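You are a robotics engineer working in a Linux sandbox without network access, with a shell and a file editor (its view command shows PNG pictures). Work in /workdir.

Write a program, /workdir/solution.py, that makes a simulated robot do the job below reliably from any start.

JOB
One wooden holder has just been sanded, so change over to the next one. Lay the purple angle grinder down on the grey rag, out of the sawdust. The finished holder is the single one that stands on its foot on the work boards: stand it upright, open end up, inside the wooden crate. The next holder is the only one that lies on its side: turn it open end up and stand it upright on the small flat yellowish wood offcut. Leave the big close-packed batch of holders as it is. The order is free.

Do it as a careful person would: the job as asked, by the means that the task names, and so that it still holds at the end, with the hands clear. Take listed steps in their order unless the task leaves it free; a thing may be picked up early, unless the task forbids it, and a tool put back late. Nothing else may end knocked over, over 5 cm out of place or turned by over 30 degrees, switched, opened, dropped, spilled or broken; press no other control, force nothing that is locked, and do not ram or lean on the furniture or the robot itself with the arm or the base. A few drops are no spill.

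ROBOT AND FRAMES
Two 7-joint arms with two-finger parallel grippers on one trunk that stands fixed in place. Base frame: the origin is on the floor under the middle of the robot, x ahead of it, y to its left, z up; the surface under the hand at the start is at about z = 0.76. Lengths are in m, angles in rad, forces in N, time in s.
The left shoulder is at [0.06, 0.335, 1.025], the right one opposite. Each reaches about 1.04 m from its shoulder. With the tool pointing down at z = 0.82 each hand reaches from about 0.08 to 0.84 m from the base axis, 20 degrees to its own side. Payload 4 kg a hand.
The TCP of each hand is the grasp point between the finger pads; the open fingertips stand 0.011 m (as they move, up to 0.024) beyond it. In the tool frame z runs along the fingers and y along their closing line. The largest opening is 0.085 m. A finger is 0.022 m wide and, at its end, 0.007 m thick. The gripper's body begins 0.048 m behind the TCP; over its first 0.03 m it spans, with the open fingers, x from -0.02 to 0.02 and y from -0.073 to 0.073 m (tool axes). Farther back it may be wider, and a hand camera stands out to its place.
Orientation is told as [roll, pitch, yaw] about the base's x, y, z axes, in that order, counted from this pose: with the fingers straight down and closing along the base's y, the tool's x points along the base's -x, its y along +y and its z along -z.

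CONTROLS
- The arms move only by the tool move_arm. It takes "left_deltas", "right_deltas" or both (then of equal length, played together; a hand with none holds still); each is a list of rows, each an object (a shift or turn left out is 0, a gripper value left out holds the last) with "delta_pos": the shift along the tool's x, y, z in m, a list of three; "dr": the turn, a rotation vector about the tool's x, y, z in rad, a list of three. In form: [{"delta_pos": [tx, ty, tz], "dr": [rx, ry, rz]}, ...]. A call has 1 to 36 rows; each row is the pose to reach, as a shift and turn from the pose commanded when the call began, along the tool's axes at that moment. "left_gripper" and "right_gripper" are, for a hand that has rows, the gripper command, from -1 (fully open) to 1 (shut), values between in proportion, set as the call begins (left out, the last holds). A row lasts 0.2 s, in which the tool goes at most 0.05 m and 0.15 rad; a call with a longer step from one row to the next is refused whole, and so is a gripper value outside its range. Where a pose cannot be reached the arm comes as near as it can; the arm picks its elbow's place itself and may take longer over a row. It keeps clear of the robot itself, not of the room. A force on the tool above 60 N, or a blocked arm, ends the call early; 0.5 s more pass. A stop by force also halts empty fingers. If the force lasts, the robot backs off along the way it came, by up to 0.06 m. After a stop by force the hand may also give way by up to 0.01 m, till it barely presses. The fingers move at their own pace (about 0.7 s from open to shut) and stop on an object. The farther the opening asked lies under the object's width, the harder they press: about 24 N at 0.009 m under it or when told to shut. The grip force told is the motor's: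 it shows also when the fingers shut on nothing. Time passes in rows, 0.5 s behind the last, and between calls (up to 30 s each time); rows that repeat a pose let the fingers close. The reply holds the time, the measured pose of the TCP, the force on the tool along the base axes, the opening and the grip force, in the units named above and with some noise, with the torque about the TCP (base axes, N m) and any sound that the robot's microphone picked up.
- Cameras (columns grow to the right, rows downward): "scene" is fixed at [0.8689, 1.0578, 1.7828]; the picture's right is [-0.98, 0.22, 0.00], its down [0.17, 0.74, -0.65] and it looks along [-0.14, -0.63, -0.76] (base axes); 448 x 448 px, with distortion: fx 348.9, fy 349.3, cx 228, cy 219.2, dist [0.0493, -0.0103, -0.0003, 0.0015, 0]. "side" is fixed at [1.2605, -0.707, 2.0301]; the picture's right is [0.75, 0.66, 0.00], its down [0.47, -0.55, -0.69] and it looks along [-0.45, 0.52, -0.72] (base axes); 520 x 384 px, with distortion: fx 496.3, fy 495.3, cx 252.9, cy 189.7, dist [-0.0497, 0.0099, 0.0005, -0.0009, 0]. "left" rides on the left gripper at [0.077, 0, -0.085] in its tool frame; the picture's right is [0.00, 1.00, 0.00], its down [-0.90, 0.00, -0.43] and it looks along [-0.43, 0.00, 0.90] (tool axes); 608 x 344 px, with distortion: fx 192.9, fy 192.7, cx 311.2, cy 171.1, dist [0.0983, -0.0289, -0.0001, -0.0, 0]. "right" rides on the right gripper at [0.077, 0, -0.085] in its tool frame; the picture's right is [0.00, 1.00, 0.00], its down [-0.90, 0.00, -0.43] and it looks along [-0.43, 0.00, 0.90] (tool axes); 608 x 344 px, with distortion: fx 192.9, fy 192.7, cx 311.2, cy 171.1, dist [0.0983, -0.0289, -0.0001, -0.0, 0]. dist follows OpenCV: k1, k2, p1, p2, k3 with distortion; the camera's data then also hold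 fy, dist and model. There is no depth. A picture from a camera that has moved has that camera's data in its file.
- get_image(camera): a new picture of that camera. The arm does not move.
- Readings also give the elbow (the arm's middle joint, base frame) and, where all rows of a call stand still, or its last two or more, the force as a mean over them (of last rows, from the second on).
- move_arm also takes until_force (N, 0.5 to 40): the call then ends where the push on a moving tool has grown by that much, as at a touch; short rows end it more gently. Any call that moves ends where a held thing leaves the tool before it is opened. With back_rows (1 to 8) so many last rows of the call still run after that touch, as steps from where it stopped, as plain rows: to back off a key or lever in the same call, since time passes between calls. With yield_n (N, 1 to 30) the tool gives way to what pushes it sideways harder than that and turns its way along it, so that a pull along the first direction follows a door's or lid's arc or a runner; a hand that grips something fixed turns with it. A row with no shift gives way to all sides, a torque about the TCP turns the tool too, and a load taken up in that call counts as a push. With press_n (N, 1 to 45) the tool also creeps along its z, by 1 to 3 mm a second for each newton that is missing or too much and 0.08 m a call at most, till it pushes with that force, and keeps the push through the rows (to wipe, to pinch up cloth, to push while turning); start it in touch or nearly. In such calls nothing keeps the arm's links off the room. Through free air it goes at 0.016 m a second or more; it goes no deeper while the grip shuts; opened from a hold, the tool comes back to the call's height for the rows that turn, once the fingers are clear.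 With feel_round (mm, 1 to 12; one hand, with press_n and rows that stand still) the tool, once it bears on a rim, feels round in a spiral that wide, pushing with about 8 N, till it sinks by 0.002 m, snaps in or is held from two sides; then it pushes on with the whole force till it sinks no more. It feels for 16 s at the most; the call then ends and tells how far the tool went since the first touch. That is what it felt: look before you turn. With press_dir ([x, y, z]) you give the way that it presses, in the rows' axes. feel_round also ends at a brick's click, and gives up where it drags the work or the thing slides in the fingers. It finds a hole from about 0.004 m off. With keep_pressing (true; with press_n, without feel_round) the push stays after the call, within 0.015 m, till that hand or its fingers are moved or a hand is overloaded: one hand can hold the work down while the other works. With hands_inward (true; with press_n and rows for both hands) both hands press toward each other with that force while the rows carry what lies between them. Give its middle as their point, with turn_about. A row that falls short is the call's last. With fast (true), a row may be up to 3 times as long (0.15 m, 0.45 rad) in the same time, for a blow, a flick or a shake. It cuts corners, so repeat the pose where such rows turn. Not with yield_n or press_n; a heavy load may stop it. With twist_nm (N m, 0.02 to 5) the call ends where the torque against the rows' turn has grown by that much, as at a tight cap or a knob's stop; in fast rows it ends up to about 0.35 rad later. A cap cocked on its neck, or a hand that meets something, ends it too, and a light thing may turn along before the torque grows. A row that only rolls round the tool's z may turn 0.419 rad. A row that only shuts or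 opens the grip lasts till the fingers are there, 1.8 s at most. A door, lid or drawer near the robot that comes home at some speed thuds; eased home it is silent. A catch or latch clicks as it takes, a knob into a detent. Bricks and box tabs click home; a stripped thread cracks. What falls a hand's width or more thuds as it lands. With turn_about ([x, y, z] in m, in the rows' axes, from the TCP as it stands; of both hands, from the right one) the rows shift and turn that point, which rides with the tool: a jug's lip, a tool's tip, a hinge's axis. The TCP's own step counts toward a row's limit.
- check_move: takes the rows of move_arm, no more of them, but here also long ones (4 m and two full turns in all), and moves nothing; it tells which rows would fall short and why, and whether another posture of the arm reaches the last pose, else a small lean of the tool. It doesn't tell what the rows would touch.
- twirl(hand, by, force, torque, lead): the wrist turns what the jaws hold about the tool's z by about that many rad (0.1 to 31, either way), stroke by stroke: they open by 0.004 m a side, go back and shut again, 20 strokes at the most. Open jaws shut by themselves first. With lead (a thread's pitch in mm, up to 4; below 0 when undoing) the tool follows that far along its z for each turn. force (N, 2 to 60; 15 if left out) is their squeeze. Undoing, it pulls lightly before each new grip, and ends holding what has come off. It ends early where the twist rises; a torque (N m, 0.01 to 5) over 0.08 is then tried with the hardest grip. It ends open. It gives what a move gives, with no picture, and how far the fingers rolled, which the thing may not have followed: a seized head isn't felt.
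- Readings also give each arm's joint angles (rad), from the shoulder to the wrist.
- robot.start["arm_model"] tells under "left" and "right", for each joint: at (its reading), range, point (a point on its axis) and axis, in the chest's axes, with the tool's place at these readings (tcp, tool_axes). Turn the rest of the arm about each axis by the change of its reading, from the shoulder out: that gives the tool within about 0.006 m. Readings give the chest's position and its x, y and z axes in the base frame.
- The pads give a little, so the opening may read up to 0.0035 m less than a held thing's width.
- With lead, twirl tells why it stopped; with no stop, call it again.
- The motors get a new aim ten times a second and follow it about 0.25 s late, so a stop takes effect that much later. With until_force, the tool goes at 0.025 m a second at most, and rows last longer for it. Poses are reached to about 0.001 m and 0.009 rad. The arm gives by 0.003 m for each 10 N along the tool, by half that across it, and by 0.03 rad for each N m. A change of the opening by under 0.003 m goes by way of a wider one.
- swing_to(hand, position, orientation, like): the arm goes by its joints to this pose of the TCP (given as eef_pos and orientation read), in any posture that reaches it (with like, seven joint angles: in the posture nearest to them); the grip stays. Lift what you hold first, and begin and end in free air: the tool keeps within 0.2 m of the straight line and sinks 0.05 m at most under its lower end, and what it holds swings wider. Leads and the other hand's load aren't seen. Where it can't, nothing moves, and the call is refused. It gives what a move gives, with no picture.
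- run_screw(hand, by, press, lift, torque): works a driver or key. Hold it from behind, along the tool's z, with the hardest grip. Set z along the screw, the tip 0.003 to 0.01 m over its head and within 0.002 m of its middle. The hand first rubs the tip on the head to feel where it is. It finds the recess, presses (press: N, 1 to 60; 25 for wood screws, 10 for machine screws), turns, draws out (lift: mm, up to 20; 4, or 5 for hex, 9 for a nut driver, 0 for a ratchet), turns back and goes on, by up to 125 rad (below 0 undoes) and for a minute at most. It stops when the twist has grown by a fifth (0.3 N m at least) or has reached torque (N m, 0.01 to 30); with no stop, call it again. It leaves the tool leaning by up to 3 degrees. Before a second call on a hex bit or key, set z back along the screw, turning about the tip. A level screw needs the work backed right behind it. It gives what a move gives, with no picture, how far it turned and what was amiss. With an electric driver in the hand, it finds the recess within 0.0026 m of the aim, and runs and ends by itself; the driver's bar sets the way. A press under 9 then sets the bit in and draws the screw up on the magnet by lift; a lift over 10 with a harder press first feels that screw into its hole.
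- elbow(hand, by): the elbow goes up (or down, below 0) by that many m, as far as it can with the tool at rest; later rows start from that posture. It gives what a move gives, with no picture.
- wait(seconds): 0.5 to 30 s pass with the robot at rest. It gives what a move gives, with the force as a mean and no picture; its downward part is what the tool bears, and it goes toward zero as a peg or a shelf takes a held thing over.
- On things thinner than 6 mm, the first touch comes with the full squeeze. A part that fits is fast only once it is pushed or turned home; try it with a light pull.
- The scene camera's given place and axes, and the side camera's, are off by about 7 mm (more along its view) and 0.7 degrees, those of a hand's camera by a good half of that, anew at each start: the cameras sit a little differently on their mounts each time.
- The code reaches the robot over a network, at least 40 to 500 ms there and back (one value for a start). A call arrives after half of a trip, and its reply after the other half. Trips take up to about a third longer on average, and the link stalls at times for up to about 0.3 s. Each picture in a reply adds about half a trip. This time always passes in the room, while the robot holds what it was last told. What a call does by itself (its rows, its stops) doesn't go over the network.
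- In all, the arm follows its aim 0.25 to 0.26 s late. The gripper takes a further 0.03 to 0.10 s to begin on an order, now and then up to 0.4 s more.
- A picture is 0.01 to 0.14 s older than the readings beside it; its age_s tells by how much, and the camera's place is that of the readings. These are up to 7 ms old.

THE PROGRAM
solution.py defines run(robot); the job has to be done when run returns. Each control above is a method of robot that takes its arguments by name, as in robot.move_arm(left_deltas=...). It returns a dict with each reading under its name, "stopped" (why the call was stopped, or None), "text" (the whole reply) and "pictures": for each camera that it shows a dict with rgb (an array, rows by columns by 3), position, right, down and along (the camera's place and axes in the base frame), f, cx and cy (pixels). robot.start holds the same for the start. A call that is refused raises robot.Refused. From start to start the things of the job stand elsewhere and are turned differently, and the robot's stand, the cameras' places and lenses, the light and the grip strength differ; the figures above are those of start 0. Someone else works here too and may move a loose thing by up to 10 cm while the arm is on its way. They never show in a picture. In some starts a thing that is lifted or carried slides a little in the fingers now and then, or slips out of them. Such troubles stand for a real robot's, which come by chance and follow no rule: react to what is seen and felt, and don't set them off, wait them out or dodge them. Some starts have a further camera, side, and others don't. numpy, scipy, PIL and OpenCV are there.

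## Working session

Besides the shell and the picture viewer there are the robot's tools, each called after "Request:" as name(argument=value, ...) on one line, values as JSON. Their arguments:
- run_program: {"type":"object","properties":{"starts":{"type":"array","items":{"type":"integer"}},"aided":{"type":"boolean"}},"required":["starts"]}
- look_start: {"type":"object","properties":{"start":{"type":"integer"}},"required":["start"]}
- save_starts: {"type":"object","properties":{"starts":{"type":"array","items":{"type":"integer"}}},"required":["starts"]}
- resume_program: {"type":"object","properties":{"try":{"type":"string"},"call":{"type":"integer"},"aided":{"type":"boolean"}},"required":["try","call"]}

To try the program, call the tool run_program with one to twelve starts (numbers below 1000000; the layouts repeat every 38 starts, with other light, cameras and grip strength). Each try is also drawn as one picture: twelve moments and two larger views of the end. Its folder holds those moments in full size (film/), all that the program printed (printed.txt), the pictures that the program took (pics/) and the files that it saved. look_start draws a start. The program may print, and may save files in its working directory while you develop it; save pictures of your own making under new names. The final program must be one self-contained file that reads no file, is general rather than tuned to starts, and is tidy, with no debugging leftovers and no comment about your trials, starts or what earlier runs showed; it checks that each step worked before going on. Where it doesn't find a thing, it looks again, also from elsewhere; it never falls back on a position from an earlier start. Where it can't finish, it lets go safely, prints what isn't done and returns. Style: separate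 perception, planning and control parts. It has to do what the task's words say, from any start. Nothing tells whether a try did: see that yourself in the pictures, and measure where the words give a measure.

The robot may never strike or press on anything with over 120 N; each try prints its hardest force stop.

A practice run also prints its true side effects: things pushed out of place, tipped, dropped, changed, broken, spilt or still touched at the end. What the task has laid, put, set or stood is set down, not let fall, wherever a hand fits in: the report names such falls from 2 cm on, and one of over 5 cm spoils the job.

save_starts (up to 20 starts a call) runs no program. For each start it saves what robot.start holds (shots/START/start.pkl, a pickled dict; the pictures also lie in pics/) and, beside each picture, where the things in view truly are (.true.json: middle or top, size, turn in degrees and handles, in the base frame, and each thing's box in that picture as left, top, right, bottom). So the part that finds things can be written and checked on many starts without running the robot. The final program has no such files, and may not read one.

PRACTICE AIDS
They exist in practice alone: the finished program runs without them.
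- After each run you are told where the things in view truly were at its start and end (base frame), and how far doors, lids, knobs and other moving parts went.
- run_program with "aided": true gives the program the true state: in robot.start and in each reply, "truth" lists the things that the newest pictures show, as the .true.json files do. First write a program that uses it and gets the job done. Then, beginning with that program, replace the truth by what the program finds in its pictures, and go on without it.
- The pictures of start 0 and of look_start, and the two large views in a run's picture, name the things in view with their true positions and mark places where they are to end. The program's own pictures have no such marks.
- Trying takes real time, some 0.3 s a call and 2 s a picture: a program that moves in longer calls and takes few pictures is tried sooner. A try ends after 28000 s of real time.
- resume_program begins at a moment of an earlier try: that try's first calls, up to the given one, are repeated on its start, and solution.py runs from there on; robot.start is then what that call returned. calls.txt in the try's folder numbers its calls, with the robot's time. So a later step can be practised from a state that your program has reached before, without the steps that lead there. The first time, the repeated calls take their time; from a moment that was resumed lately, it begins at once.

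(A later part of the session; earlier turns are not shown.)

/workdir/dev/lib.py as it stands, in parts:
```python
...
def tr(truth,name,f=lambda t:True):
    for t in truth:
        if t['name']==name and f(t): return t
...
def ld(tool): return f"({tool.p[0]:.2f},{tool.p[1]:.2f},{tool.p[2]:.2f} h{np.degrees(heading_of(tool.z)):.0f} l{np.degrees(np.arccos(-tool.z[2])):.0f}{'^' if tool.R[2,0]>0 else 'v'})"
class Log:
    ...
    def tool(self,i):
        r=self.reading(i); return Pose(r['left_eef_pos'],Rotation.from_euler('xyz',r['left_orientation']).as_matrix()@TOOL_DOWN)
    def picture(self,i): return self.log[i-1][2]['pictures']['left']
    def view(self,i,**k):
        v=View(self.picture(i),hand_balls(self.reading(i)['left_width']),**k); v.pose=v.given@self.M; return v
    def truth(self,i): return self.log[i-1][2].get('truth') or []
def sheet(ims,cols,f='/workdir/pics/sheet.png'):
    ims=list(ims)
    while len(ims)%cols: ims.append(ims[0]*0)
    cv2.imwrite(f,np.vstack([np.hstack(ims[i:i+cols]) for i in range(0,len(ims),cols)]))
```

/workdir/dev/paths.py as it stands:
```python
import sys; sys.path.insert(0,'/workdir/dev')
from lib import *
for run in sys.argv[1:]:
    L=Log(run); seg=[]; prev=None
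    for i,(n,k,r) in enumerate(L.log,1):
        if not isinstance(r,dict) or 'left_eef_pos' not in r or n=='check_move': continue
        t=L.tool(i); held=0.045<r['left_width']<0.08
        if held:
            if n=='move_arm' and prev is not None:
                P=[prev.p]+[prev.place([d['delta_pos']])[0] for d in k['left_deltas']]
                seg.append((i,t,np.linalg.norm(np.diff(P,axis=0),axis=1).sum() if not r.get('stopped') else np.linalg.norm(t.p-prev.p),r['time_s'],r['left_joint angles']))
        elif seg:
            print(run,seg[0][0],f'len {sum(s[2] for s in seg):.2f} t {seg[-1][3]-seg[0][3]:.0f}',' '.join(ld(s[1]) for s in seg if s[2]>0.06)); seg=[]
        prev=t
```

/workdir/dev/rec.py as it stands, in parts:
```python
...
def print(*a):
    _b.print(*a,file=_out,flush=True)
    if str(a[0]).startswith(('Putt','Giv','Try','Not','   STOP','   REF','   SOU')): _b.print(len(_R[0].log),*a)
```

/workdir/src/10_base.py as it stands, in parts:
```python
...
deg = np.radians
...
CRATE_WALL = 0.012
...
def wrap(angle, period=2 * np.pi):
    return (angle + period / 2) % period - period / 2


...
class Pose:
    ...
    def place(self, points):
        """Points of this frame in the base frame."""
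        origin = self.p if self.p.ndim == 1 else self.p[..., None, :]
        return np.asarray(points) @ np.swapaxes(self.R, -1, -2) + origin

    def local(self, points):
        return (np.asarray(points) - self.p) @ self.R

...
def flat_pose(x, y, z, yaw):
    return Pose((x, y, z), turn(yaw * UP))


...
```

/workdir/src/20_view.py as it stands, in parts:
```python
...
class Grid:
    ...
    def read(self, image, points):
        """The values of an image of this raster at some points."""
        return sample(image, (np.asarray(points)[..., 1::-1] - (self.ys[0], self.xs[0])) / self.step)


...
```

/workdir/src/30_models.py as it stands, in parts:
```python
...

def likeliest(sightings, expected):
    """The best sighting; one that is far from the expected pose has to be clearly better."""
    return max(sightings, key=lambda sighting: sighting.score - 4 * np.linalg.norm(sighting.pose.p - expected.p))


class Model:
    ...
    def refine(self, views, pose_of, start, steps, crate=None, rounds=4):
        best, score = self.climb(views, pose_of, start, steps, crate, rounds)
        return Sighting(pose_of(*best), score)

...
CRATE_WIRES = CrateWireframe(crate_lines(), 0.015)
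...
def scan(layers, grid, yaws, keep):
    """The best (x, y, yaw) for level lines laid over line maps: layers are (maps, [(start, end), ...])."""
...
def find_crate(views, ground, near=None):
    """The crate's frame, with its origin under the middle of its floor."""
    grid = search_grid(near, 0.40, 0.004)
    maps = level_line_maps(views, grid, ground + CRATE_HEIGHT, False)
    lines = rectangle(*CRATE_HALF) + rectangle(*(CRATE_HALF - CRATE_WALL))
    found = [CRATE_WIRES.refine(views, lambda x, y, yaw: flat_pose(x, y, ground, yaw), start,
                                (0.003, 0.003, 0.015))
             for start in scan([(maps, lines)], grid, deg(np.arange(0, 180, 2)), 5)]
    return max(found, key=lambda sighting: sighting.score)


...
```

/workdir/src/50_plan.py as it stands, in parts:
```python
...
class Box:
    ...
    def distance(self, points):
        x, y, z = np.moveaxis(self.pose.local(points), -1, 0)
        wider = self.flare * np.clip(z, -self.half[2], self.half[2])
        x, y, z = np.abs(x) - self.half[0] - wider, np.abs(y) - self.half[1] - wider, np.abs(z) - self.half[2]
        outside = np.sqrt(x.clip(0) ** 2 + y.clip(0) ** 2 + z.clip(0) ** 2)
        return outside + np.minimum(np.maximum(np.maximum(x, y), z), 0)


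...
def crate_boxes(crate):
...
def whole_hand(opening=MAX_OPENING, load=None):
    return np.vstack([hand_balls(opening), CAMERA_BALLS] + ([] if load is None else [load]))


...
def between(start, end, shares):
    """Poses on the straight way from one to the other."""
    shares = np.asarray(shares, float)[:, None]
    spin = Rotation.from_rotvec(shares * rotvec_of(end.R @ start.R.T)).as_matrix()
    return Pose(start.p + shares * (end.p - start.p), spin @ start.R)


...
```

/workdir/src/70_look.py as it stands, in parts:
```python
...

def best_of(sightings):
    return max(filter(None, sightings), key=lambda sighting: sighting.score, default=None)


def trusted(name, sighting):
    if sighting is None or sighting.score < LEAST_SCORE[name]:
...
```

Request:
run_program(starts=[14,16,21,23,13,18], aided=true)

```text
start 14: the program ran to its end; ended at 509 s after 289 calls; force stops 0; side effects: none; picture: runs/015_start14/film.png
truly, at the start (base frame, m): angle grinder middle [0.764, -0.038, 0.816], turned -4.0 degrees; grey rag middle [0.6, 0.189, 0.795]; rough wooden holder middle [0.807, 0.223, 0.841], turned 146.0 degrees; crate top [0.966, 0.647, 0.794], turned -77.0 degrees; rough wooden holder middle [0.635, 0.82, 0.814], turned -160.0 degrees; wood offcut middle [0.61, 0.607, 0.793], turned -8.0 degrees; sanded wooden holder middle [0.381, -0.44, 0.819], turned -89.0 degrees; sanded wooden holder middle [0.453, -0.454, 0.819], turned 91.0 degrees; sanded wooden holder middle [0.453, -0.374, 0.819], turned 179.0 degrees; sanded wooden holder middle [0.384, -0.526, 0.819], turned 0.0 degrees; sanded wooden holder middle [0.456, -0.535, 0.819], turned 0.0 degrees; sanded wooden holder middle [0.529, -0.461, 0.819], turned -180.0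 degrees; sanded wooden holder middle [0.533, -0.537, 0.819], turned -90.0 degrees; sanded wooden holder middle [0.388, -0.607, 0.819], turned -90.0 degrees; sanded wooden holder middle [0.461, -0.613, 0.819], turned -91.0 degrees; sanded wooden holder middle [0.605, -0.452, 0.819], turned -90.0 degrees
truly, at the end (base frame, m): angle grinder middle [0.61, 0.18, 0.817], turned -65.0 degrees; grey rag middle [0.6, 0.194, 0.788]; rough wooden holder middle [0.993, 0.611, 0.853], turned -164.0 degrees; crate top [0.966, 0.646, 0.794], turned -77.0 degrees; rough wooden holder middle [0.61, 0.604, 0.863], turned 82.0 degrees; wood offcut middle [0.61, 0.607, 0.793], turned -8.0 degrees; sanded wooden holder middle [0.453, -0.454, 0.819], turned 91.0 degrees; sanded wooden holder middle [0.381, -0.44, 0.819], turned -89.0 degrees; sanded wooden holder middle [0.456, -0.535, 0.819], turned 0.0 degrees; sanded wooden holder middle [0.529, -0.461, 0.819], turned -180.0 degrees; sanded wooden holder middle [0.453, -0.374, 0.819], turned 179.0 degrees; sanded wooden holder middle [0.384, -0.526, 0.819], turned 0.0 degrees; sanded wooden holder middle [0.533, -0.537, 0.819], turned -90.0 degrees; sanded wooden holder middle [0.461, -0.613, 0.819], turned -91.0 degrees; sanded wooden holder middle [0.605, -0.452, 0.819], turned -90.0 degrees; sanded wooden holder middle [0.388, -0.607, 0.819], turned -90.0 degrees
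truly, parts that move: sanding pad turns from 0 (shut) to 360 (open) degrees: -0 at the start, -176.7 to 0.1 on the way, -175.4 at the end; grinder switch slides from 0 (shut) to 12 (open) mm: -0 at the start, -0 to -0 on the way, -0 at the end; speed dial turns from 0 (shut) to 180 (open) degrees: 90 at the start, 90 to 90 on the way, 90 at the end; spindle lock button slides from 0 (shut) to 4 (open) mm: -0 at the start, -0 to -0 on the way, -0 at the end

start 16: the program ran to its end; ended at 765 s after 427 calls; force stops 0; side effects: none; picture: runs/015_start16/film.png
truly, at the start (base frame, m): angle grinder middle [0.764, -0.038, 0.816], turned -4.0 degrees; grey rag middle [0.6, 0.189, 0.795]; rough wooden holder middle [1.015, 0.184, 0.841], turned 18.0 degrees; crate top [0.995, 0.624, 0.794], turned 87.0 degrees; rough wooden holder middle [0.635, 0.82, 0.814], turned -160.0 degrees; wood offcut middle [0.494, 0.479, 0.793], turned 90.0 degrees; sanded wooden holder middle [0.529, -0.461, 0.819], turned -180.0 degrees; sanded wooden holder middle [0.453, -0.454, 0.819], turned 91.0 degrees; sanded wooden holder middle [0.533, -0.537, 0.819], turned -90.0 degrees; sanded wooden holder middle [0.456, -0.535, 0.819], turned 0.0 degrees; sanded wooden holder middle [0.605, -0.452, 0.819], turned -90.0 degrees; sanded wooden holder middle [0.611, -0.533, 0.819], turned 0.0 degrees; sanded wooden holder middle [0.453, -0.374, 0.819], turned 179.0 degrees; sanded wooden holder middle [0.381, -0.44, 0.819], turned -89.0 degrees; sanded wooden holder middle [0.384, -0.526, 0.819], turned 0.0 degrees; sanded wooden holder middle [0.461, -0.613, 0.819], turned -91.0 degrees
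truly, at the end (base frame, m): angle grinder middle [0.61, 0.174, 0.817], turned -65.0 degrees; grey rag middle [0.607, 0.207, 0.789]; rough wooden holder middle [1.035, 0.547, 0.853], turned 86.0 degrees; crate top [0.992, 0.627, 0.794], turned 91.0 degrees; rough wooden holder middle [0.498, 0.479, 0.863], turned -179.0 degrees; wood offcut middle [0.494, 0.479, 0.793], turned 90.0 degrees; sanded wooden holder middle [0.453, -0.454, 0.819], turned 91.0 degrees; sanded wooden holder middle [0.381, -0.44, 0.819], turned -89.0 degrees; sanded wooden holder middle [0.456, -0.535, 0.819], turned 0.0 degrees; sanded wooden holder middle [0.529, -0.461, 0.819], turned -180.0 degrees; sanded wooden holder middle [0.453, -0.374, 0.819], turned 179.0 degrees; sanded wooden holder middle [0.384, -0.526, 0.819], turned 0.0 degrees; sanded wooden holder middle [0.533, -0.537, 0.819], turned -90.0 degrees; sanded wooden holder middle [0.461, -0.613, 0.819], turned -91.0 degrees; sanded wooden holder middle [0.605, -0.452, 0.819], turned -90.0 degrees; sanded wooden holder middle [0.388, -0.607, 0.819], turned -90.0 degrees
truly, parts that move: sanding pad turns from 0 (shut) to 360 (open) degrees: -0 at the start, -153.2 to -0 on the way, -152.6 at the end; grinder switch slides from 0 (shut) to 12 (open) mm: -0 at the start, -0 to -0 on the way, -0 at the end; speed dial turns from 0 (shut) to 180 (open) degrees: 90 at the start, 90 to 90 on the way, 90 at the end; spindle lock button slides from 0 (shut) to 4 (open) mm: -0 at the start, -0 to -0 on the way, -0 at the end
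105    STOP 105 move_arm stopped in row 10 (left hand): the held thing left the tool; the commanded pose is now the measured one
105 Trying again for the finished holder in the crate: the arm was stopped: stopped in row 10 (left hand): the held thing left the tool; the commanded pose is now the measured one.
163 Trying again for the finished holder in the crate: the holder cannot be put there as it is held.

start 21: the program ran to its end; ended at 449 s after 266 calls; force stops 0; side effects: none; picture: runs/015_start21/film.png
truly, at the start (base frame, m): angle grinder middle [0.764, -0.038, 0.816], turned -4.0 degrees; grey rag middle [0.6, 0.189, 0.795]; rough wooden holder middle [1.052, 0.161, 0.841], turned -113.0 degrees; crate top [0.98, 0.548, 0.794], turned -6.0 degrees; rough wooden holder middle [0.635, 0.82, 0.814], turned -160.0 degrees; wood offcut middle [0.369, 0.655, 0.793], turned -134.0 degrees; speed dial middle [0.689, -0.068, 0.807], turned to 90.0 degrees (shut 0.0, open 180.0)
truly, at the end (base frame, m): angle grinder middle [0.612, 0.178, 0.817], turned -65.0 degrees; grey rag middle [0.6, 0.193, 0.789]; rough wooden holder middle [0.999, 0.544, 0.853], turned -77.0 degrees; crate top [0.98, 0.548, 0.794], turned -6.0 degrees; rough wooden holder middle [0.369, 0.648, 0.863], turned -143.0 degrees; wood offcut middle [0.368, 0.655, 0.793], turned -134.0 degrees; sanded wooden holder middle [0.453, -0.454, 0.819], turned 91.0 degrees; sanded wooden holder middle [0.381, -0.44, 0.819], turned -89.0 degrees; sanded wooden holder middle [0.456, -0.535, 0.819], turned 0.0 degrees; sanded wooden holder middle [0.529, -0.461, 0.819], turned -180.0 degrees; sanded wooden holder middle [0.453, -0.374, 0.819], turned 179.0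 degrees; sanded wooden holder middle [0.384, -0.526, 0.819], turned 0.0 degrees; sanded wooden holder middle [0.533, -0.537, 0.819], turned -90.0 degrees; sanded wooden holder middle [0.461, -0.613, 0.819], turned -91.0 degrees; sanded wooden holder middle [0.605, -0.452, 0.819], turned -90.0 degrees; sanded wooden holder middle [0.388, -0.607, 0.819], turned -90.0 degrees
truly, parts that move: speed dial turns from 0 (shut) to 180 (open) degrees: 90 at the start, 90 to 90 on the way, 90 at the end; sanding pad turns from 0 (shut) to 360 (open) degrees: -0 at the start, -148.3 to 0.1 on the way, -148.2 at the end; grinder switch slides from 0 (shut) to 12 (open) mm: -0 at the start, -0 to -0 on the way, -0 at the end; spindle lock button slides from 0 (shut) to 4 (open) mm: -0 at the start, -0 to -0 on the way, -0 at the end
40 Trying again for the finished holder in the crate: the finished holder is no longer where it was.

start 23: the program ran to its end; ended at 556 s after 309 calls; force stops 0; side effects: none; picture: runs/015_start23/film.png
truly, at the start (base frame, m): angle grinder middle [0.764, -0.088, 0.816], turned -4.0 degrees; grey rag middle [0.6, 0.139, 0.795]; rough wooden holder middle [1.031, 0.145, 0.841], turned -131.0 degrees; crate top [0.951, 0.629, 0.794], turned 77.0 degrees; rough wooden holder middle [0.635, 0.77, 0.814], turned -160.0 degrees; wood offcut middle [0.443, 0.593, 0.793], turned 4.0 degrees
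truly, at the end (base frame, m): angle grinder middle [0.605, 0.14, 0.818], turned -66.0 degrees; grey rag middle [0.605, 0.154, 0.789]; rough wooden holder middle [0.959, 0.584, 0.853], turned -75.0 degrees; crate top [0.946, 0.628, 0.794], turned 77.0 degrees; rough wooden holder middle [0.446, 0.59, 0.863], turned 176.0 degrees; wood offcut middle [0.443, 0.593, 0.793], turned 4.0 degrees; sanded wooden holder middle [0.453, -0.424, 0.819], turned 179.0 degrees; sanded wooden holder middle [0.453, -0.504, 0.819], turned 91.0 degrees; sanded wooden holder middle [0.381, -0.49, 0.819], turned -89.0 degrees; sanded wooden holder middle [0.529, -0.511, 0.819], turned -180.0 degrees; sanded wooden holder middle [0.456, -0.585, 0.819], turned 0.0 degrees; sanded wooden holder middle [0.384, -0.576, 0.819], turned 0.0 degrees; sanded wooden holder middle [0.533, -0.587, 0.819], turned -90.0 degrees; sanded wooden holder middle [0.605, -0.502, 0.819], turned -90.0 degrees; sanded wooden holder middle [0.611, -0.583, 0.819], turned 0.0 degrees; sanded wooden holder middle [0.461, -0.663, 0.819], turned -91.0 degrees
truly, parts that move: sanding pad turns from 0 (shut) to 360 (open) degrees: -0 at the start, -193.4 to -0 on the way, -193.4 at the end; grinder switch slides from 0 (shut) to 12 (open) mm: -0 at the start, -0 to -0 on the way, -0 at the end; speed dial turns from 0 (shut) to 180 (open) degrees: 90 at the start, 90 to 90 on the way, 90 at the end; spindle lock button slides from 0 (shut) to 4 (open) mm: -0 at the start, -0 to -0 on the way, -0 at the end
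42 Trying again for the finished holder in the crate: the finished holder is no longer where it was.

start 13: the program ran to its end; ended at 439 s after 256 calls; force stops 0; side effects: none; picture: runs/015_start13/film.png
truly, at the start (base frame, m): angle grinder middle [0.764, -0.038, 0.816], turned -4.0 degrees; grey rag middle [0.599, 0.19, 0.795]; rough wooden holder middle [0.759, 0.107, 0.841], turned -108.0 degrees; crate top [0.96, 0.525, 0.794], turned -6.0 degrees; rough wooden holder middle [0.635, 0.82, 0.814], turned -160.0 degrees; wood offcut middle [0.441, 0.706, 0.793], turned -83.0 degrees; speed dial middle [0.689, -0.068, 0.807], turned to 90.0 degrees (shut 0.0, open 180.0)
truly, at the end (base frame, m): angle grinder middle [0.611, 0.19, 0.817], turned -56.0 degrees; grey rag middle [0.6, 0.194, 0.789]; rough wooden holder middle [0.919, 0.526, 0.853], turned -78.0 degrees; crate top [0.96, 0.525, 0.794], turned -6.0 degrees; rough wooden holder middle [0.443, 0.703, 0.863], turned -174.0 degrees; wood offcut middle [0.441, 0.706, 0.793], turned -83.0 degrees; sanded wooden holder middle [0.453, -0.454, 0.819], turned 91.0 degrees; sanded wooden holder middle [0.381, -0.44, 0.819], turned -89.0 degrees; sanded wooden holder middle [0.456, -0.535, 0.819], turned 0.0 degrees; sanded wooden holder middle [0.529, -0.461, 0.819], turned -180.0 degrees; sanded wooden holder middle [0.453, -0.374, 0.819], turned 179.0 degrees; sanded wooden holder middle [0.384, -0.526, 0.819], turned 0.0 degrees; sanded wooden holder middle [0.533, -0.537, 0.819], turned -90.0 degrees; sanded wooden holder middle [0.461, -0.613, 0.819], turned -91.0 degrees; sanded wooden holder middle [0.605, -0.452, 0.819], turned -90.0 degrees; sanded wooden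 holder middle [0.388, -0.607, 0.819], turned -90.0 degrees
truly, parts that move: speed dial turns from 0 (shut) to 180 (open) degrees: 90 at the start, 90 to 90 on the way, 90 at the end; sanding pad turns from 0 (shut) to 360 (open) degrees: -0 at the start, -170.9 to 0.1 on the way, -170.9 at the end; grinder switch slides from 0 (shut) to 12 (open) mm: -0 at the start, -0 to -0 on the way, -0 at the end; spindle lock button slides from 0 (shut) to 4 (open) mm: -0 at the start, -0 to -0 on the way, -0 at the end

start 18: the program ran to its end; ended at 677 s after 396 calls; force stops 0; side effects: none; picture: runs/015_start18/film.png
truly, at the start (base frame, m): angle grinder middle [0.764, -0.038, 0.816], turned -4.0 degrees; grey rag middle [0.6, 0.189, 0.795]; rough wooden holder middle [0.991, 0.132, 0.841], turned -90.0 degrees; crate top [1.004, 0.487, 0.794], turned -81.0 degrees; rough wooden holder middle [0.635, 0.82, 0.814], turned -160.0 degrees; wood offcut middle [0.415, 0.517, 0.793], turned 168.0 degrees; speed dial middle [0.689, -0.068, 0.807], turned to 90.0 degrees (shut 0.0, open 180.0)
truly, at the end (base frame, m): angle grinder middle [0.61, 0.174, 0.817], turned -56.0 degrees; grey rag middle [0.602, 0.197, 0.789]; rough wooden holder middle [1.019, 0.489, 0.853], turned -171.0 degrees; crate top [1.001, 0.486, 0.794], turned -81.0 degrees; rough wooden holder middle [0.413, 0.513, 0.863], turned 176.0 degrees; wood offcut middle [0.415, 0.517, 0.793], turned 168.0 degrees; sanded wooden holder middle [0.453, -0.454, 0.819], turned 91.0 degrees; sanded wooden holder middle [0.381, -0.44, 0.819], turned -89.0 degrees; sanded wooden holder middle [0.456, -0.535, 0.819], turned 0.0 degrees; sanded wooden holder middle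 [0.529, -0.461, 0.819], turned -180.0 degrees; sanded wooden holder middle [0.453, -0.374, 0.819], turned 179.0 degrees; sanded wooden holder middle [0.384, -0.526, 0.819], turned 0.0 degrees; sanded wooden holder middle [0.533, -0.537, 0.819], turned -90.0 degrees; sanded wooden holder middle [0.461, -0.613, 0.819], turned -91.0 degrees; sanded wooden holder middle [0.605, -0.452, 0.819], turned -90.0 degrees; sanded wooden holder middle [0.388, -0.607, 0.819], turned -90.0 degrees
truly, parts that move: speed dial turns from 0 (shut) to 180 (open) degrees: 90 at the start, 90 to 90 on the way, 90 at the end; sanding pad turns from 0 (shut) to 360 (open) degrees: -0 at the start, -178.3 to 0.4 on the way, -178.3 at the end; grinder switch slides from 0 (shut) to 12 (open) mm: -0 at the start, -0 to -0 on the way, -0 at the end; spindle lock button slides from 0 (shut) to 4 (open) mm: -0 at the start, -0 to -0 on the way, -0 at the end
78    STOP 78 move_arm stopped in row 12 (left hand): the held thing left the tool; the commanded pose is now the measured one
78    SOUND 78 heard thud
78 Trying again for the finished holder in the crate: the arm was stopped: stopped in row 12 (left hand): the held thing left the tool; the commanded pose is now the measured one.
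115    STOP 115 move_arm stopped in row 16 (left hand): the held thing left the tool; the commanded pose is now the measured one
115    SOUND 115 heard thud
115 Trying again for the finished holder in the crate: the arm was stopped: stopped in row 16 (left hand): the held thing left the tool; the commanded pose is now the measured one.
```

View /workdir/runs/015_start16/film.png

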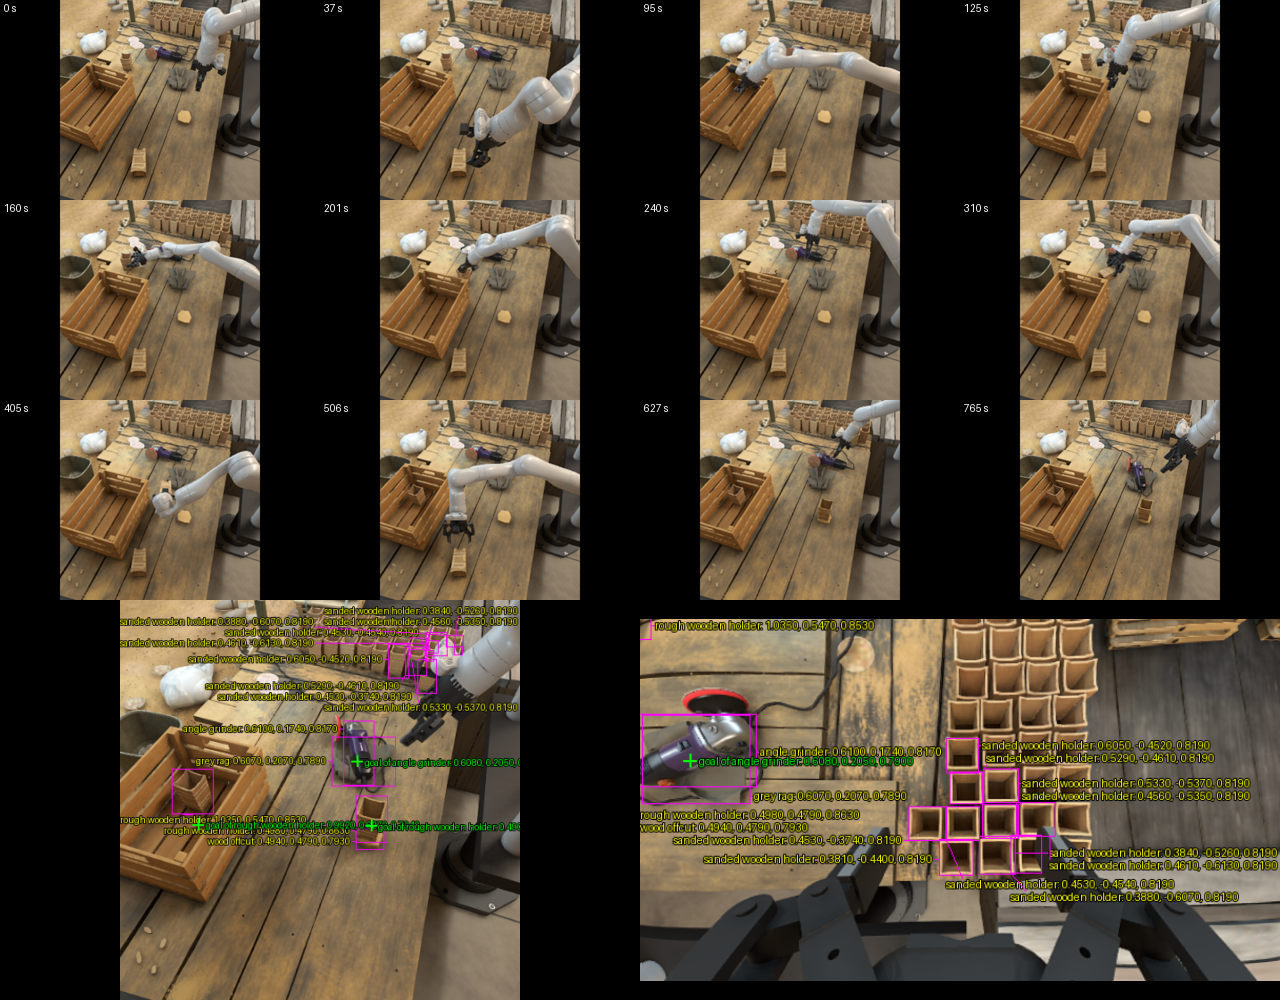

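```bash
cd /workdir && cut -c1-150 runs/015_start16/trace.txt | awk '$1>=36 || !($1+0>0)'; python3 dev/paths.py 015_start14 015_start16 015_start21 015_start23 015_start13 015_start18 | cut -c1-36
```

```text
  39 track 0.43 d[-1, 0, 0] err[-3, -2, -11] tilt 0/None
  40 feel_towards False left 0mm (0.916,0.627,0.975 h11 l45^)
  41 feel_towards True left 10mm (0.895,0.628,0.976 h12 l45^)
  62 see crate 0.54 [0.88  0.638 0.783] err[0, -1, -11] tilt 0/None
  62 plan_holder (1.004,0.181,0.847 h18 l70^) skew 0 -> [0.84  0.276 0.842] rest
  71 track 0.61 d[0, -1, 0] err[0, -1, 1] tilt 0/0
  73 feel_towards False left 1mm (1.003,0.180,0.848 h18 l70^)
  74 grasp 0.0654
  77 find 0.61 d[1, 0, -2] 0deg err[0, 0, -1] tilt 0/0
  81 find 0.56 d[0, 0, 0] 0deg err[0, 0, 0] tilt 0/0
  83 feel_towards True left 16mm (0.834,0.264,0.848 h60 l70^)
  86 track 0.56 d[1, -2, 0] err[1, -1, 1] tilt 0/0
  86 plan_holder (0.841,0.274,0.884 h-30 l35^) skew 0 -> [0.901 0.578 0.854] place
  97 track 0.56 d[-1, 1, 0] err[0, 0, 1] tilt 0/0
  99 feel_towards False left 1mm (0.840,0.275,0.884 h-29 l35^)
 100 grasp 0.0694
 103 find 0.58 d[0, 0, -1] 0deg err[0, 0, 0] tilt 0/0
   STOP 105 move_arm stopped in row 10 (left hand): the held thing left the tool; the commanded pose is now the measured one
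Trying again for the finished holder in the crate: the arm was stopped: stopped in row 10 (left hand): the held thing left the tool; the commanded pos
 109 track 0.54 d[-2, 1, 0] err[-2, 0, -11] tilt 0/None
 134 see finished 0.50 [0.966 0.266 0.815] err[0, 0, 1] tilt 87/87
 134 plan_holder (0.939,0.258,0.823 h16 l43^) skew 0 -> [0.648 0.372 0.815] rest
 145 track 0.40 d[0, -1, 0] err[0, -1, 1] tilt 87/87
 147 feel_towards False left 2mm (0.940,0.259,0.823 h16 l43^)
 148 grasp 0.0643
 151 find 0.57 d[1, 0, 0] 0deg err[0, 0, 1] tilt 87/87
 163 find 0.46 d[1, -4, -31] 6deg err[1, -1, 2] tilt 93/87
Trying again for the finished holder in the crate: the holder cannot be put there as it is held.
 164 feel_towards True left 71mm (0.655,0.346,0.855 h105 l43^)
   CHECK 167 row 8, 9 (row 8: joint 6 at its end (1 is at the shoulder); short by 0.01 m and 0.017 rad; no clear posture reaches the la
 170 swing (0.730,0.637,1.180 h0 l45^)
 173 track 0.52 d[-2, 1, 0] err[-2, 0, -11] tilt 0/None
 187 see finished 0.58 [0.649 0.37  0.815] err[0, 1, 1] tilt 87/87
 187 plan_holder (0.637,0.410,0.818 h-74 l47v) skew 0 -> [0.9   0.598 0.854] place
 195 track 0.56 d[1, 1, 0] err[1, 2, 1] tilt 87/87
 197 feel_towards False left 1mm (0.637,0.411,0.818 h-74 l47v)
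 198 grasp 0.0693
 201 find 0.50 d[0, 0, -1] 0deg err[0, 3, 1] tilt 87/87
 208 find 0.40 d[0, 0, -3] 1deg err[0, 0, 1] tilt 0/1
 209 track 0.49 d[-2, 1, 0] err[-2, 0, -11] tilt 0/None
 215 find 0.39 d[0, 0, 1] 0deg err[-1, 0, 2] tilt 0/1
 217 feel_towards True left 18mm (0.920,0.559,0.898 h-4 l41^)
 220 track 0.57 d[1, 0, 0] err[-1, -1, 1] tilt 0/0
 229 track 0.47 d[-2, 0, 0] err[-3, -1, -11] tilt 0/None
 230 feel_towards False left 1mm (0.684,0.658,0.976 h16 l30^)
 231 feel_towards True left 7mm (0.708,0.655,0.975 h16 l30^)
 252 see crate 0.49 [0.98  0.627 0.783] err[-12, 0, -11] tilt 0/None
 252 plan_holder (0.644,0.795,0.824 h109 l33^) skew 0 -> [0.52  0.82  0.815] rest
 262 track 0.48 d[1, 1, 0] err[1, 2, 1] tilt 87/87
 264 feel_towards False left 2mm (0.645,0.795,0.823 h111 l33^)
 265 grasp 0.0627
 268 find 0.54 d[0, 0, 0] 0deg err[0, 1, 1] tilt 88/87
 273 find 0.49 d[0, 0, 0] 1deg err[0, 0, 1] tilt 88/87
 275 feel_towards True left 18mm (0.540,0.800,0.824 h135 l34^)
 278 track 0.47 d[0, 2, 0] err[0, 2, 1] tilt 87/87
 278 plan_holder (0.497,0.846,0.828 h-46 l17^) skew 0 -> [0.496 0.481 0.864] place
 290 track 0.49 d[-2, -1, 0] err[-2, 1, 1] tilt 87/87
 292 feel_towards False left 3mm (0.497,0.844,0.830 h-46 l17^)
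 293 grasp 0.0684
 296 find 0.64 d[0, 0, -1] 0deg err[-2, 2, 1] tilt 87/87
 303 find 0.56 d[-4, 4, 1] 4deg err[-1, 0, 1] tilt 36/36
 304 track 0.63 d[1, -3, 0] err[3, -1, -10] tilt 0/0
 312 find 0.50 d[0, 1, -1] 1deg err[0, 0, 1] tilt 1/0
 314 feel_towards True left 18mm (0.498,0.460,0.894 h91 l67v)
 317 track 0.51 d[-1, 1, 0] err[-2, 0, 1] tilt 0/0
 317 plan_grinder (0.771,-0.039,0.817 h-7 l20^) -> [ 0.563 -0.012  0.817] slide
 327 track 0.60 d[-6, -3, 0] err[-9, -3, 1] tilt 10/97
 329 feel_towards False left 1mm (0.771,-0.039,0.818 h-7 l20^)
 330 grasp 0.0652
 359 see grinder 0.61 [ 0.566 -0.012  0.817] err[-1, -2, 1] tilt 10/97
 369 find_rag [0.609 0.191] area 0.038
 369 plan_grinder (0.596,-0.014,0.817 h-5 l15^) -> [0.609 0.181 0.817] place
 377 track 0.49 d[-12, -3, 0] err[-13, -5, 1] tilt 10/97
 379 feel_towards False left 0mm (0.596,-0.014,0.817 h-4 l15^)
 380 grasp 0.0647
 383 feel_towards True left 23mm (0.622,0.153,0.828 h-61 l15^)
 409 see grinder 0.63 [0.609 0.175 0.817] err[-1, 1, 0] tilt 0/97
 419 find_rag [0.61  0.197] area 0.030
 422 track 0.43 d[1, 1, 0] err[-1, 1, 1] tilt 0/0
 425 track 0.55 d[12, 0, 0] err[-1, -1, 1] tilt 0/0
015_start14 68 len 0.90 t 35 (0.81,0
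015_start14 131 len 0.18 t 13 (0.53,
015_start14 155 len 0.61 t 36 (0.44,
015_start14 193 len 0.20 t 7 (0.57,-
015_start14 242 len 0.32 t 18 (0.60,
015_start16 74 len 0.25 t 13 (0.83,0
015_start16 100 len 0.03 t 2 
015_start16 148 len 0.39 t 24 (0.90,
015_start16 198 len 0.80 t 36 (0.62,
015_start16 265 len 0.17 t 14 (0.54,
015_start16 293 len 0.81 t 27 (0.48,
015_start16 330 len 0.20 t 9 (0.57,-
015_start16 380 len 0.31 t 17 (0.60,
015_start21 68 len 0.92 t 25 (0.97,0
015_start21 104 len 0.17 t 22 (0.54,
015_start21 134 len 0.32 t 28 (0.49,
015_start21 166 len 0.20 t 8 (0.57,-
015_start21 210 len 0.32 t 19 (0.59,
015_start23 78 len 0.23 t 14 (0.83,0
015_start23 98 len 1.01 t 36 (0.84,0
015_start23 134 len 0.20 t 21 (0.63,
015_start23 155 len 1.20 t 38 (0.51,
015_start23 199 len 0.22 t 8 (0.51,-
015_start23 251 len 0.32 t 18 (0.58,
015_start13 44 len 1.01 t 28 (0.76,0
015_start13 79 len 0.26 t 16 (0.61,0
015_start13 105 len 0.56 t 39 (0.54,
015_start13 141 len 0.20 t 7 (0.57,-
015_start13 198 len 0.33 t 17 (0.60,
015_start18 73 len 0.03 t 2 
015_start18 106 len 0.49 t 11 (0.78,
015_start18 143 len 0.20 t 12 (0.58,
015_start18 168 len 0.74 t 35 (0.59,
015_start18 230 len 0.16 t 14 (0.57,
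015_start18 262 len 0.66 t 38 (0.52,
015_start18 297 len 0.20 t 7 (0.57,-
015_start18 347 len 0.31 t 16 (0.59,
```

```bash
cd /workdir && grep -h "see crate\|plan_crate" runs/015_*/trace.txt | cut -c1-100; cat > dev/t_crate.py <<'E'
import sys; sys.path.insert(0,'/workdir/dev')
from lib import *
import re
for run in sys.argv[1:]:
    L=Log(run)
    for line in open(f'/workdir/runs/{run}/trace.txt'):
        m=re.match(r'\s*(\d+) see crate',line)
        if not m: continue
        n=int(m.group(1)); idx=[i for i in L.pics if i<=n]; idx=idx if len(idx)==8 else idx[-3:]
        V=[L.view(i) for i in idx]; T=[tr(L.truth(i),'crate') for i in idx]; T=[t for t in T if t][-1]
        true=flat_pose(*T['top'][:2],L.z,deg(T['yaw']))
        s=find_crate(V,L.z,true.p+[0.01,0.01,0])
        t=CRATE_WIRES.refine(V,lambda x,y,a:flat_pose(x,y,L.z,a),(*true.p[:2],true.yaw),(0.001,0.001,0.01),None,3)
        print(run,n,f'found {s.score:.2f}',np.round((s.pose.p-true.p)[:2]*1000),f'{np.degrees(wrap(s.pose.yaw-true.yaw,np.pi)):.1f}',f'| from truth {t.score:.2f}',np.round((t.pose.p-true.p)[:2]*1000),flush=True)
E
python3 dev/t_crate.py 015_start14 015_start16 015_start18 015_start23
```

```text
  37 see crate 0.54 [0.959 0.523 0.783] err[-1, -2, -11] tilt 0/None
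  35 see crate 0.54 [0.964 0.644 0.784] err[-2, -3, -10] tilt 0/None
  35 plan_crate_pull [-0.058 -0.013  0.   ]
  57 see crate 0.52 [0.905 0.631 0.784] err[-3, -2, -10] tilt 0/None
 122 see crate 0.53 [0.964 0.644 0.784] err[-2, -2, -10] tilt 0/None
  30 see crate 0.53 [0.993 0.622 0.783] err[-2, -2, -11] tilt 0/None
  30 plan_crate_pull [-0.12   0.007  0.   ]
  62 see crate 0.54 [0.88  0.638 0.783] err[0, -1, -11] tilt 0/None
 252 see crate 0.49 [0.98  0.627 0.783] err[-12, 0, -11] tilt 0/None
  33 see crate 0.56 [1.001 0.486 0.784] err[-3, -1, -10] tilt 0/None
  33 plan_crate_pull [-0.118 -0.019  0.   ]
  64 see crate 0.53 [0.886 0.466 0.784] err[-3, 0, -10] tilt 0/None
 218 see crate 0.52 [0.998 0.486 0.784] err[-3, 0, -10] tilt 0/None
  31 see crate 0.49 [0.977 0.544 0.785] err[-3, -4, -9] tilt 0/None
  32 see crate 0.55 [0.947 0.627 0.784] err[-4, -2, -10] tilt 0/None
015_start14 35 found 0.54 [-2. -3.] -0.0 | from truth 0.54 [-2. -3.]
015_start14 57 found 0.51 [-3. -2.] 0.1 | from truth 0.52 [-3. -2.]
015_start14 122 found 0.53 [-2. -2.] 0.1 | from truth 0.53 [-2. -2.]
015_start16 30 found 0.53 [-2. -2.] -0.2 | from truth 0.53 [-2. -2.]
015_start16 62 found 0.54 [-1. -1.] 0.0 | from truth 0.55 [-1. -1.]
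015_start16 252 found 0.55 [-2. -0.] -0.1 | from truth 0.55 [-2.  0.]
015_start18 33 found 0.56 [-3. -1.] 0.1 | from truth 0.56 [-3. -1.]
015_start18 64 found 0.53 [-3.  0.] -0.3 | from truth 0.53 [-3.  0.]
015_start18 218 found 0.52 [-3. -0.] -0.1 | from truth 0.52 [-3. -0.]
015_start23 32 found 0.55 [-3. -3.] 0.4 | from truth 0.55 [-4. -2.]
```

```bash
cd /workdir && python3 - <<'E'
def sub(f,a,b,n=1):
    s=open(f).read(); assert s.count(a)==n,(f,a,s.count(a)); open(f,'w').write(s.replace(a,b))
sub('src/30_models.py','''    found = [CRATE_WIRES.refine(views, lambda x, y, yaw: flat_pose(x, y, ground, yaw), start,
                                (0.003, 0.003, 0.015))
             for start in scan([(maps, lines)], grid, deg(np.arange(0, 180, 2)), 5)]
    return max(found, key=lambda sighting: sighting.score)
''','''
    def best_fit(starts):
        return best_of(CRATE_WIRES.refine(views, lambda x, y, yaw: flat_pose(x, y, ground, yaw), start,
                                          (0.003, 0.003, 0.015)) for start in starts)

    crate = best_fit(scan([(maps, lines)], grid, deg(np.arange(0, 180, 2)), 5)).pose
    # A wall's inner edge can pass for its outer one.
    hops = [(x, y, 0) for x, y in itertools.product((0, -CRATE_WALL, CRATE_WALL), repeat=2)]
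    return best_fit((x, y, crate.yaw) for x, y, _ in crate.place(hops))
''')
sub('src/30_models.py','''    return max(found, key=lambda sighting: sighting.score)
''','''    return best_of(found)
''')
sub('src/70_look.py','''def best_of(sightings):
    return max(filter(None, sightings), key=lambda sighting: sighting.score, default=None)


''','')
sub('src/30_models.py','''def likeliest(''','''def best_of(sightings):
    return max(filter(None, sightings), key=lambda sighting: sighting.score, default=None)


def likeliest(''')
E
python3 - <<'E'
import sys; sys.path.insert(0,'/workdir/dev')
from lib import *
L=Log('015_start23'); prev=None
for i in L.pics:
    t=tr(L.truth(i),'crate')
    if t and (prev is None or np.linalg.norm(np.subtract(t['top'],prev))>0.0005): print(i,t['top'],t['yaw']); prev=t['top']
    elif t: last=i
E
awk '$1>=30 && $1<=200' runs/015_start23/trace.txt | cut -c1-130
```

```text
7 [0.951, 0.629, 0.794] 77.0
120 [0.946, 0.628, 0.794] 77.0
  32 see crate 0.55 [0.947 0.627 0.784] err[-4, -2, -10] tilt 0/None
  32 find_rag [0.604 0.157] area 0.036
  32 see finished 0.51 [1.03  0.144 0.843] err[0, -1, 2] tilt 0/0
  32 see next 0.52 [0.635 0.77  0.816] err[0, 0, 2] tilt 87/87
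  32 see offcut 0.75 [0.444 0.59  0.784] err[2, -3, -9] tilt 0/0
  32 see grinder 0.71 [ 0.761 -0.089  0.818] err[-3, -1, 2] tilt 0/97
  32 plan_holder (1.022,0.152,0.875 h-37 l80^) skew 4 -> [0.84  0.18  0.843] rest
  42 track 0.07 d[-9, -4, 0] err[7, -79, 1] tilt 0/2
  49 track 0.53 d[1, 1, 0] err[-3, -1, -10] tilt 0/None
  66 see finished 0.52 [1.013 0.22  0.843] err[0, 0, 2] tilt 0/0
  66 plan_holder (1.005,0.225,0.879 h-31 l60^) skew 4 -> [0.84  0.244 0.843] rest
  75 track 0.55 d[-2, 0, 0] err[-2, -1, 2] tilt 0/0
  77 feel_towards False left 1mm (1.003,0.225,0.880 h-32 l60^)
  78 grasp 0.0694
  81 find 0.59 d[0, 0, 0] 0deg err[-1, 1, 2] tilt 0/0
  86 find 0.55 d[0, 0, 0] 0deg err[-1, 0, 3] tilt 0/1
  88 feel_towards True left 18mm (0.832,0.252,0.880 h-45 l60^)
  91 track 0.54 d[-2, -1, 0] err[-3, 0, 2] tilt 0/0
  91 plan_holder (0.838,0.243,0.885 h-46 l45^) skew 0 -> [0.954 0.564 0.855] place
  95 track 0.48 d[0, 0, 0] err[-2, 0, 2] tilt 0/0
  97 feel_towards False left 1mm (0.837,0.243,0.885 h-46 l45^)
  98 grasp 0.072
 101 find 0.50 d[0, 0, 2] 0deg err[-2, 2, 4] tilt 0/0
 108 find 0.47 d[0, 0, 3] 1deg err[-4, 1, 7] tilt 1/0
 109 track 0.49 d[0, 1, 0] err[-4, -1, -10] tilt 0/None
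 115 find 0.47 d[0, 0, -3] 1deg err[-4, -2, 5] tilt 0/1
 117 feel_towards True left 21mm (0.957,0.582,0.899 h15 l46^)
 120 track 0.56 d[0, -1, 0] err[-1, -2, 2] tilt 0/0
 120 plan_holder (0.635,0.770,0.816 h110 l13^) skew 0 -> [0.616 0.628 0.816] rest
 131 track 0.49 d[1, 1, 0] err[0, 1, 2] tilt 87/87
 133 feel_towards False left 1mm (0.635,0.772,0.817 h110 l13^)
 134 grasp 0.0657
 137 find 0.56 d[0, -1, -1] 0deg err[0, 0, 1] tilt 87/87
 143 find 0.43 d[0, 0, 2] 1deg err[1, 1, 2] tilt 86/87
 145 feel_towards True left 19mm (0.617,0.628,0.817 h29 l13^)
 148 track 0.46 d[0, -2, 0] err[1, -2, 2] tilt 87/87
 148 plan_holder (0.616,0.626,0.816 h-150 l7v) skew 0 -> [0.444 0.59  0.865] place
 152 track 0.44 d[0, 0, 0] err[1, -1, 2] tilt 87/87
 154 feel_towards False left 0mm (0.616,0.627,0.816 h-151 l7v)
 155 grasp 0.0681
 158 find 0.55 d[1, 0, -1] 0deg err[0, 0, 2] tilt 87/87
 162 find 0.49 d[0, 0, 0] 0deg err[-1, 0, 2] tilt 55/56
 163 track 0.67 d[2, -1, 0] err[3, -4, -9] tilt 0/0
 178 find 0.51 d[0, 1, -1] 0deg err[0, -1, 1] tilt 0/1
 180 feel_towards True left 16mm (0.446,0.585,0.863 h86 l80^)
 183 track 0.45 d[1, -1, 0] err[1, -3, 2] tilt 0/0
 183 plan_grinder (0.726,-0.085,0.818 h-7 l20^) -> [ 0.542 -0.06   0.818] slide
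 196 track 0.64 d[0, -2, 0] err[-3, -3, 2] tilt 0/97
 198 feel_towards False left 1mm (0.726,-0.085,0.819 h-8 l20^)
 199 grasp 0.0645
```

```bash
cd /workdir && python3 - <<'E'
import sys; sys.path.insert(0,'/workdir/dev')
from lib import *
L=Log('015_start23')
T=tr(L.truth(109),'crate'); crate=flat_pose(*T['top'][:2],0.782,deg(T['yaw']))
for i in range(107,124):
    n,k,r=L.log[i-1]
    if n=='get_image': print(i,n,tr(L.truth(i),'crate')['top'] if tr(L.truth(i),'crate') else None)
    elif n!='check_move':
        t=L.tool(i); B=whole_hand(r['left_width']); c=t.place(B[:,:3]); d=np.min([b.distance(c)-B[:,3] for b in crate_boxes(crate)],0)
        print(i,n,ld(t),'F',r['left_force'],r['left_ft_torque'],'w',r['left_width'],'clear',d.min().round(3),B[d.argmin()].round(3),(r['stopped'] or '')[:70])
E
```

```text
107 move_arm (0.76,0.60,1.13 h-8 l45^) F [-0.5, -0.9, -0.7] [0.0, 0.0, -0.01] w 0.0715 clear 0.12 [-0.007  0.04   0.011  0.004] 
108 get_image [0.951, 0.629, 0.794]
109 get_image [0.951, 0.629, 0.794]
111 move_arm (0.91,0.57,1.12 h15 l45^) F [0.2, -0.2, -1.4] [-0.01, 0.01, 0.01] w 0.0715 clear 0.143 [-0.007  0.04   0.011  0.004] 
113 move_arm (0.96,0.58,0.92 h15 l46^) F [-0.8, -0.4, -1.8] [0.01, 0.0, 0.03] w 0.0715 clear 0.029 [ 0.    0.   -0.16  0.04] 
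115 get_image [0.951, 0.629, 0.794]
116 move_arm (0.96,0.58,0.93 h16 l46^) F [0.0, -0.6, -0.8] [0.0, 0.01, 0.01] w 0.0714 clear 0.029 [ 0.    0.   -0.16  0.04] 
117 move_arm (0.96,0.58,0.90 h15 l46^) F [-0.1, -0.3, 0.2] [-0.01, 0.03, 0.03] w 0.0714 clear 0.01 [ 0.    0.   -0.18  0.04] stopped in row 15 (left hand): the force on the tool changed by as muc
118 move_arm (0.96,0.58,0.90 h15 l46^) F [-0.5, 0.4, -0.6] [0.03, 0.02, 0.0] w 0.0851 clear 0.01 [ 0.    0.   -0.18  0.04] 
119 move_arm (0.89,0.57,0.96 h15 l46^) F [-0.9, 0.5, 0.1] [-0.01, 0.0, 0.0] w 0.0851 clear 0.011 [-0.005 -0.057 -0.082  0.015] 
120 get_image [0.946, 0.628, 0.794]
122 move_arm (0.89,0.56,1.04 h15 l46^) F [0.4, -0.5, 0.5] [0.01, -0.02, -0.03] w 0.0851 clear 0.075 [-0.005 -0.052 -0.033  0.01 ] 
```

```bash
cd /workdir && python3 - <<'E'
import sys; sys.path.insert(0,'/workdir/dev')
from lib import *
L=Log('015_start23')
T=tr(L.truth(109),'crate'); crate=flat_pose(*T['top'][:2],0.782,deg(T['yaw']))
a,b=L.tool(118),L.tool(119); B=whole_hand(0.085)
for t in between(a,b,np.linspace(0,1,10)):
    c=t.place(B[:,:3]); d=np.min([b.distance(c)-B[:,3] for b in crate_boxes(crate)],0); k=d.argmin()
    print(ld(t),d.min().round(3),B[k].round(3),crate.local(c[k]).round(3))
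print(L.log[118][2]['text'])
cv2.imwrite('pics/sheet.png',np.vstack([L.picture(i)['rgb'][...,::-1] for i in (115,120)]))
E
```

```text
(0.96,0.58,0.90 h15 l46^) 0.01 [ 0.    0.   -0.18  0.04] [-0.106  0.099  0.242]
(0.95,0.58,0.91 h15 l46^) 0.01 [ 0.    0.   -0.18  0.04] [-0.109  0.105  0.248]
(0.94,0.58,0.91 h15 l46^) 0.01 [ 0.    0.   -0.16  0.04] [-0.105  0.099  0.242]
(0.94,0.58,0.92 h15 l46^) 0.01 [ 0.    0.   -0.16  0.04] [-0.109  0.105  0.248]
(0.93,0.57,0.93 h15 l46^) 0.01 [ 0.    0.   -0.14  0.04] [-0.105  0.099  0.242]
(0.92,0.57,0.93 h15 l46^) 0.01 [ 0.    0.   -0.14  0.04] [-0.109  0.106  0.248]
(0.91,0.57,0.94 h15 l46^) 0.01 [ 0.    0.   -0.12  0.04] [-0.105  0.099  0.242]
(0.91,0.57,0.95 h15 l46^) 0.01 [ 0.    0.   -0.12  0.04] [-0.109  0.106  0.249]
(0.90,0.57,0.95 h15 l46^) 0.011 [-0.005 -0.057 -0.082  0.015] [-0.051  0.118  0.225]
(0.89,0.57,0.96 h15 l46^) 0.011 [-0.005 -0.057 -0.082  0.015] [-0.054  0.124  0.232]
time_s: 253.3
left_eef_pos: [0.8935, 0.5657, 0.9616]
left_orientation: [0.004, 0.81, -2.873]
left_force: [-0.9, 0.5, 0.1]
left_ft_torque: [-0.01, 0.0, 0.0]
left_width: 0.0851
left_grip_force: 0.0
left_joint angles: [-0.117, 0.967, 0.426, 0.937, -0.66, 0.52, 0.4]
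left_elbow: [0.4054, 0.3742, 1.2602]
right_eef_pos: [0.4498, -0.4601, 1.1999]
right_orientation: [-0.002, 0.524, 3.142]
right_force: [0.4, 0.0, -0.5]
right_ft_torque: [0.01, 0.0, -0.01]
right_width: 0.0855
right_grip_force: 0.2
right_joint angles: [-0.396, -0.11, 0.099, 1.6, -0.25, 1.192, 0.536]
right_elbow: [0.0153, -0.317, 1.4424]
left joints allow a turn about the tool's z of: [3.491, -3.665]
chest position: [-0.0001, 0.0, 1.0249]
chest axes: [[1.0, 0.0, 0.0], [0.0, 1.0, 0.0], [0.0, 0.0, 1.0]]
```

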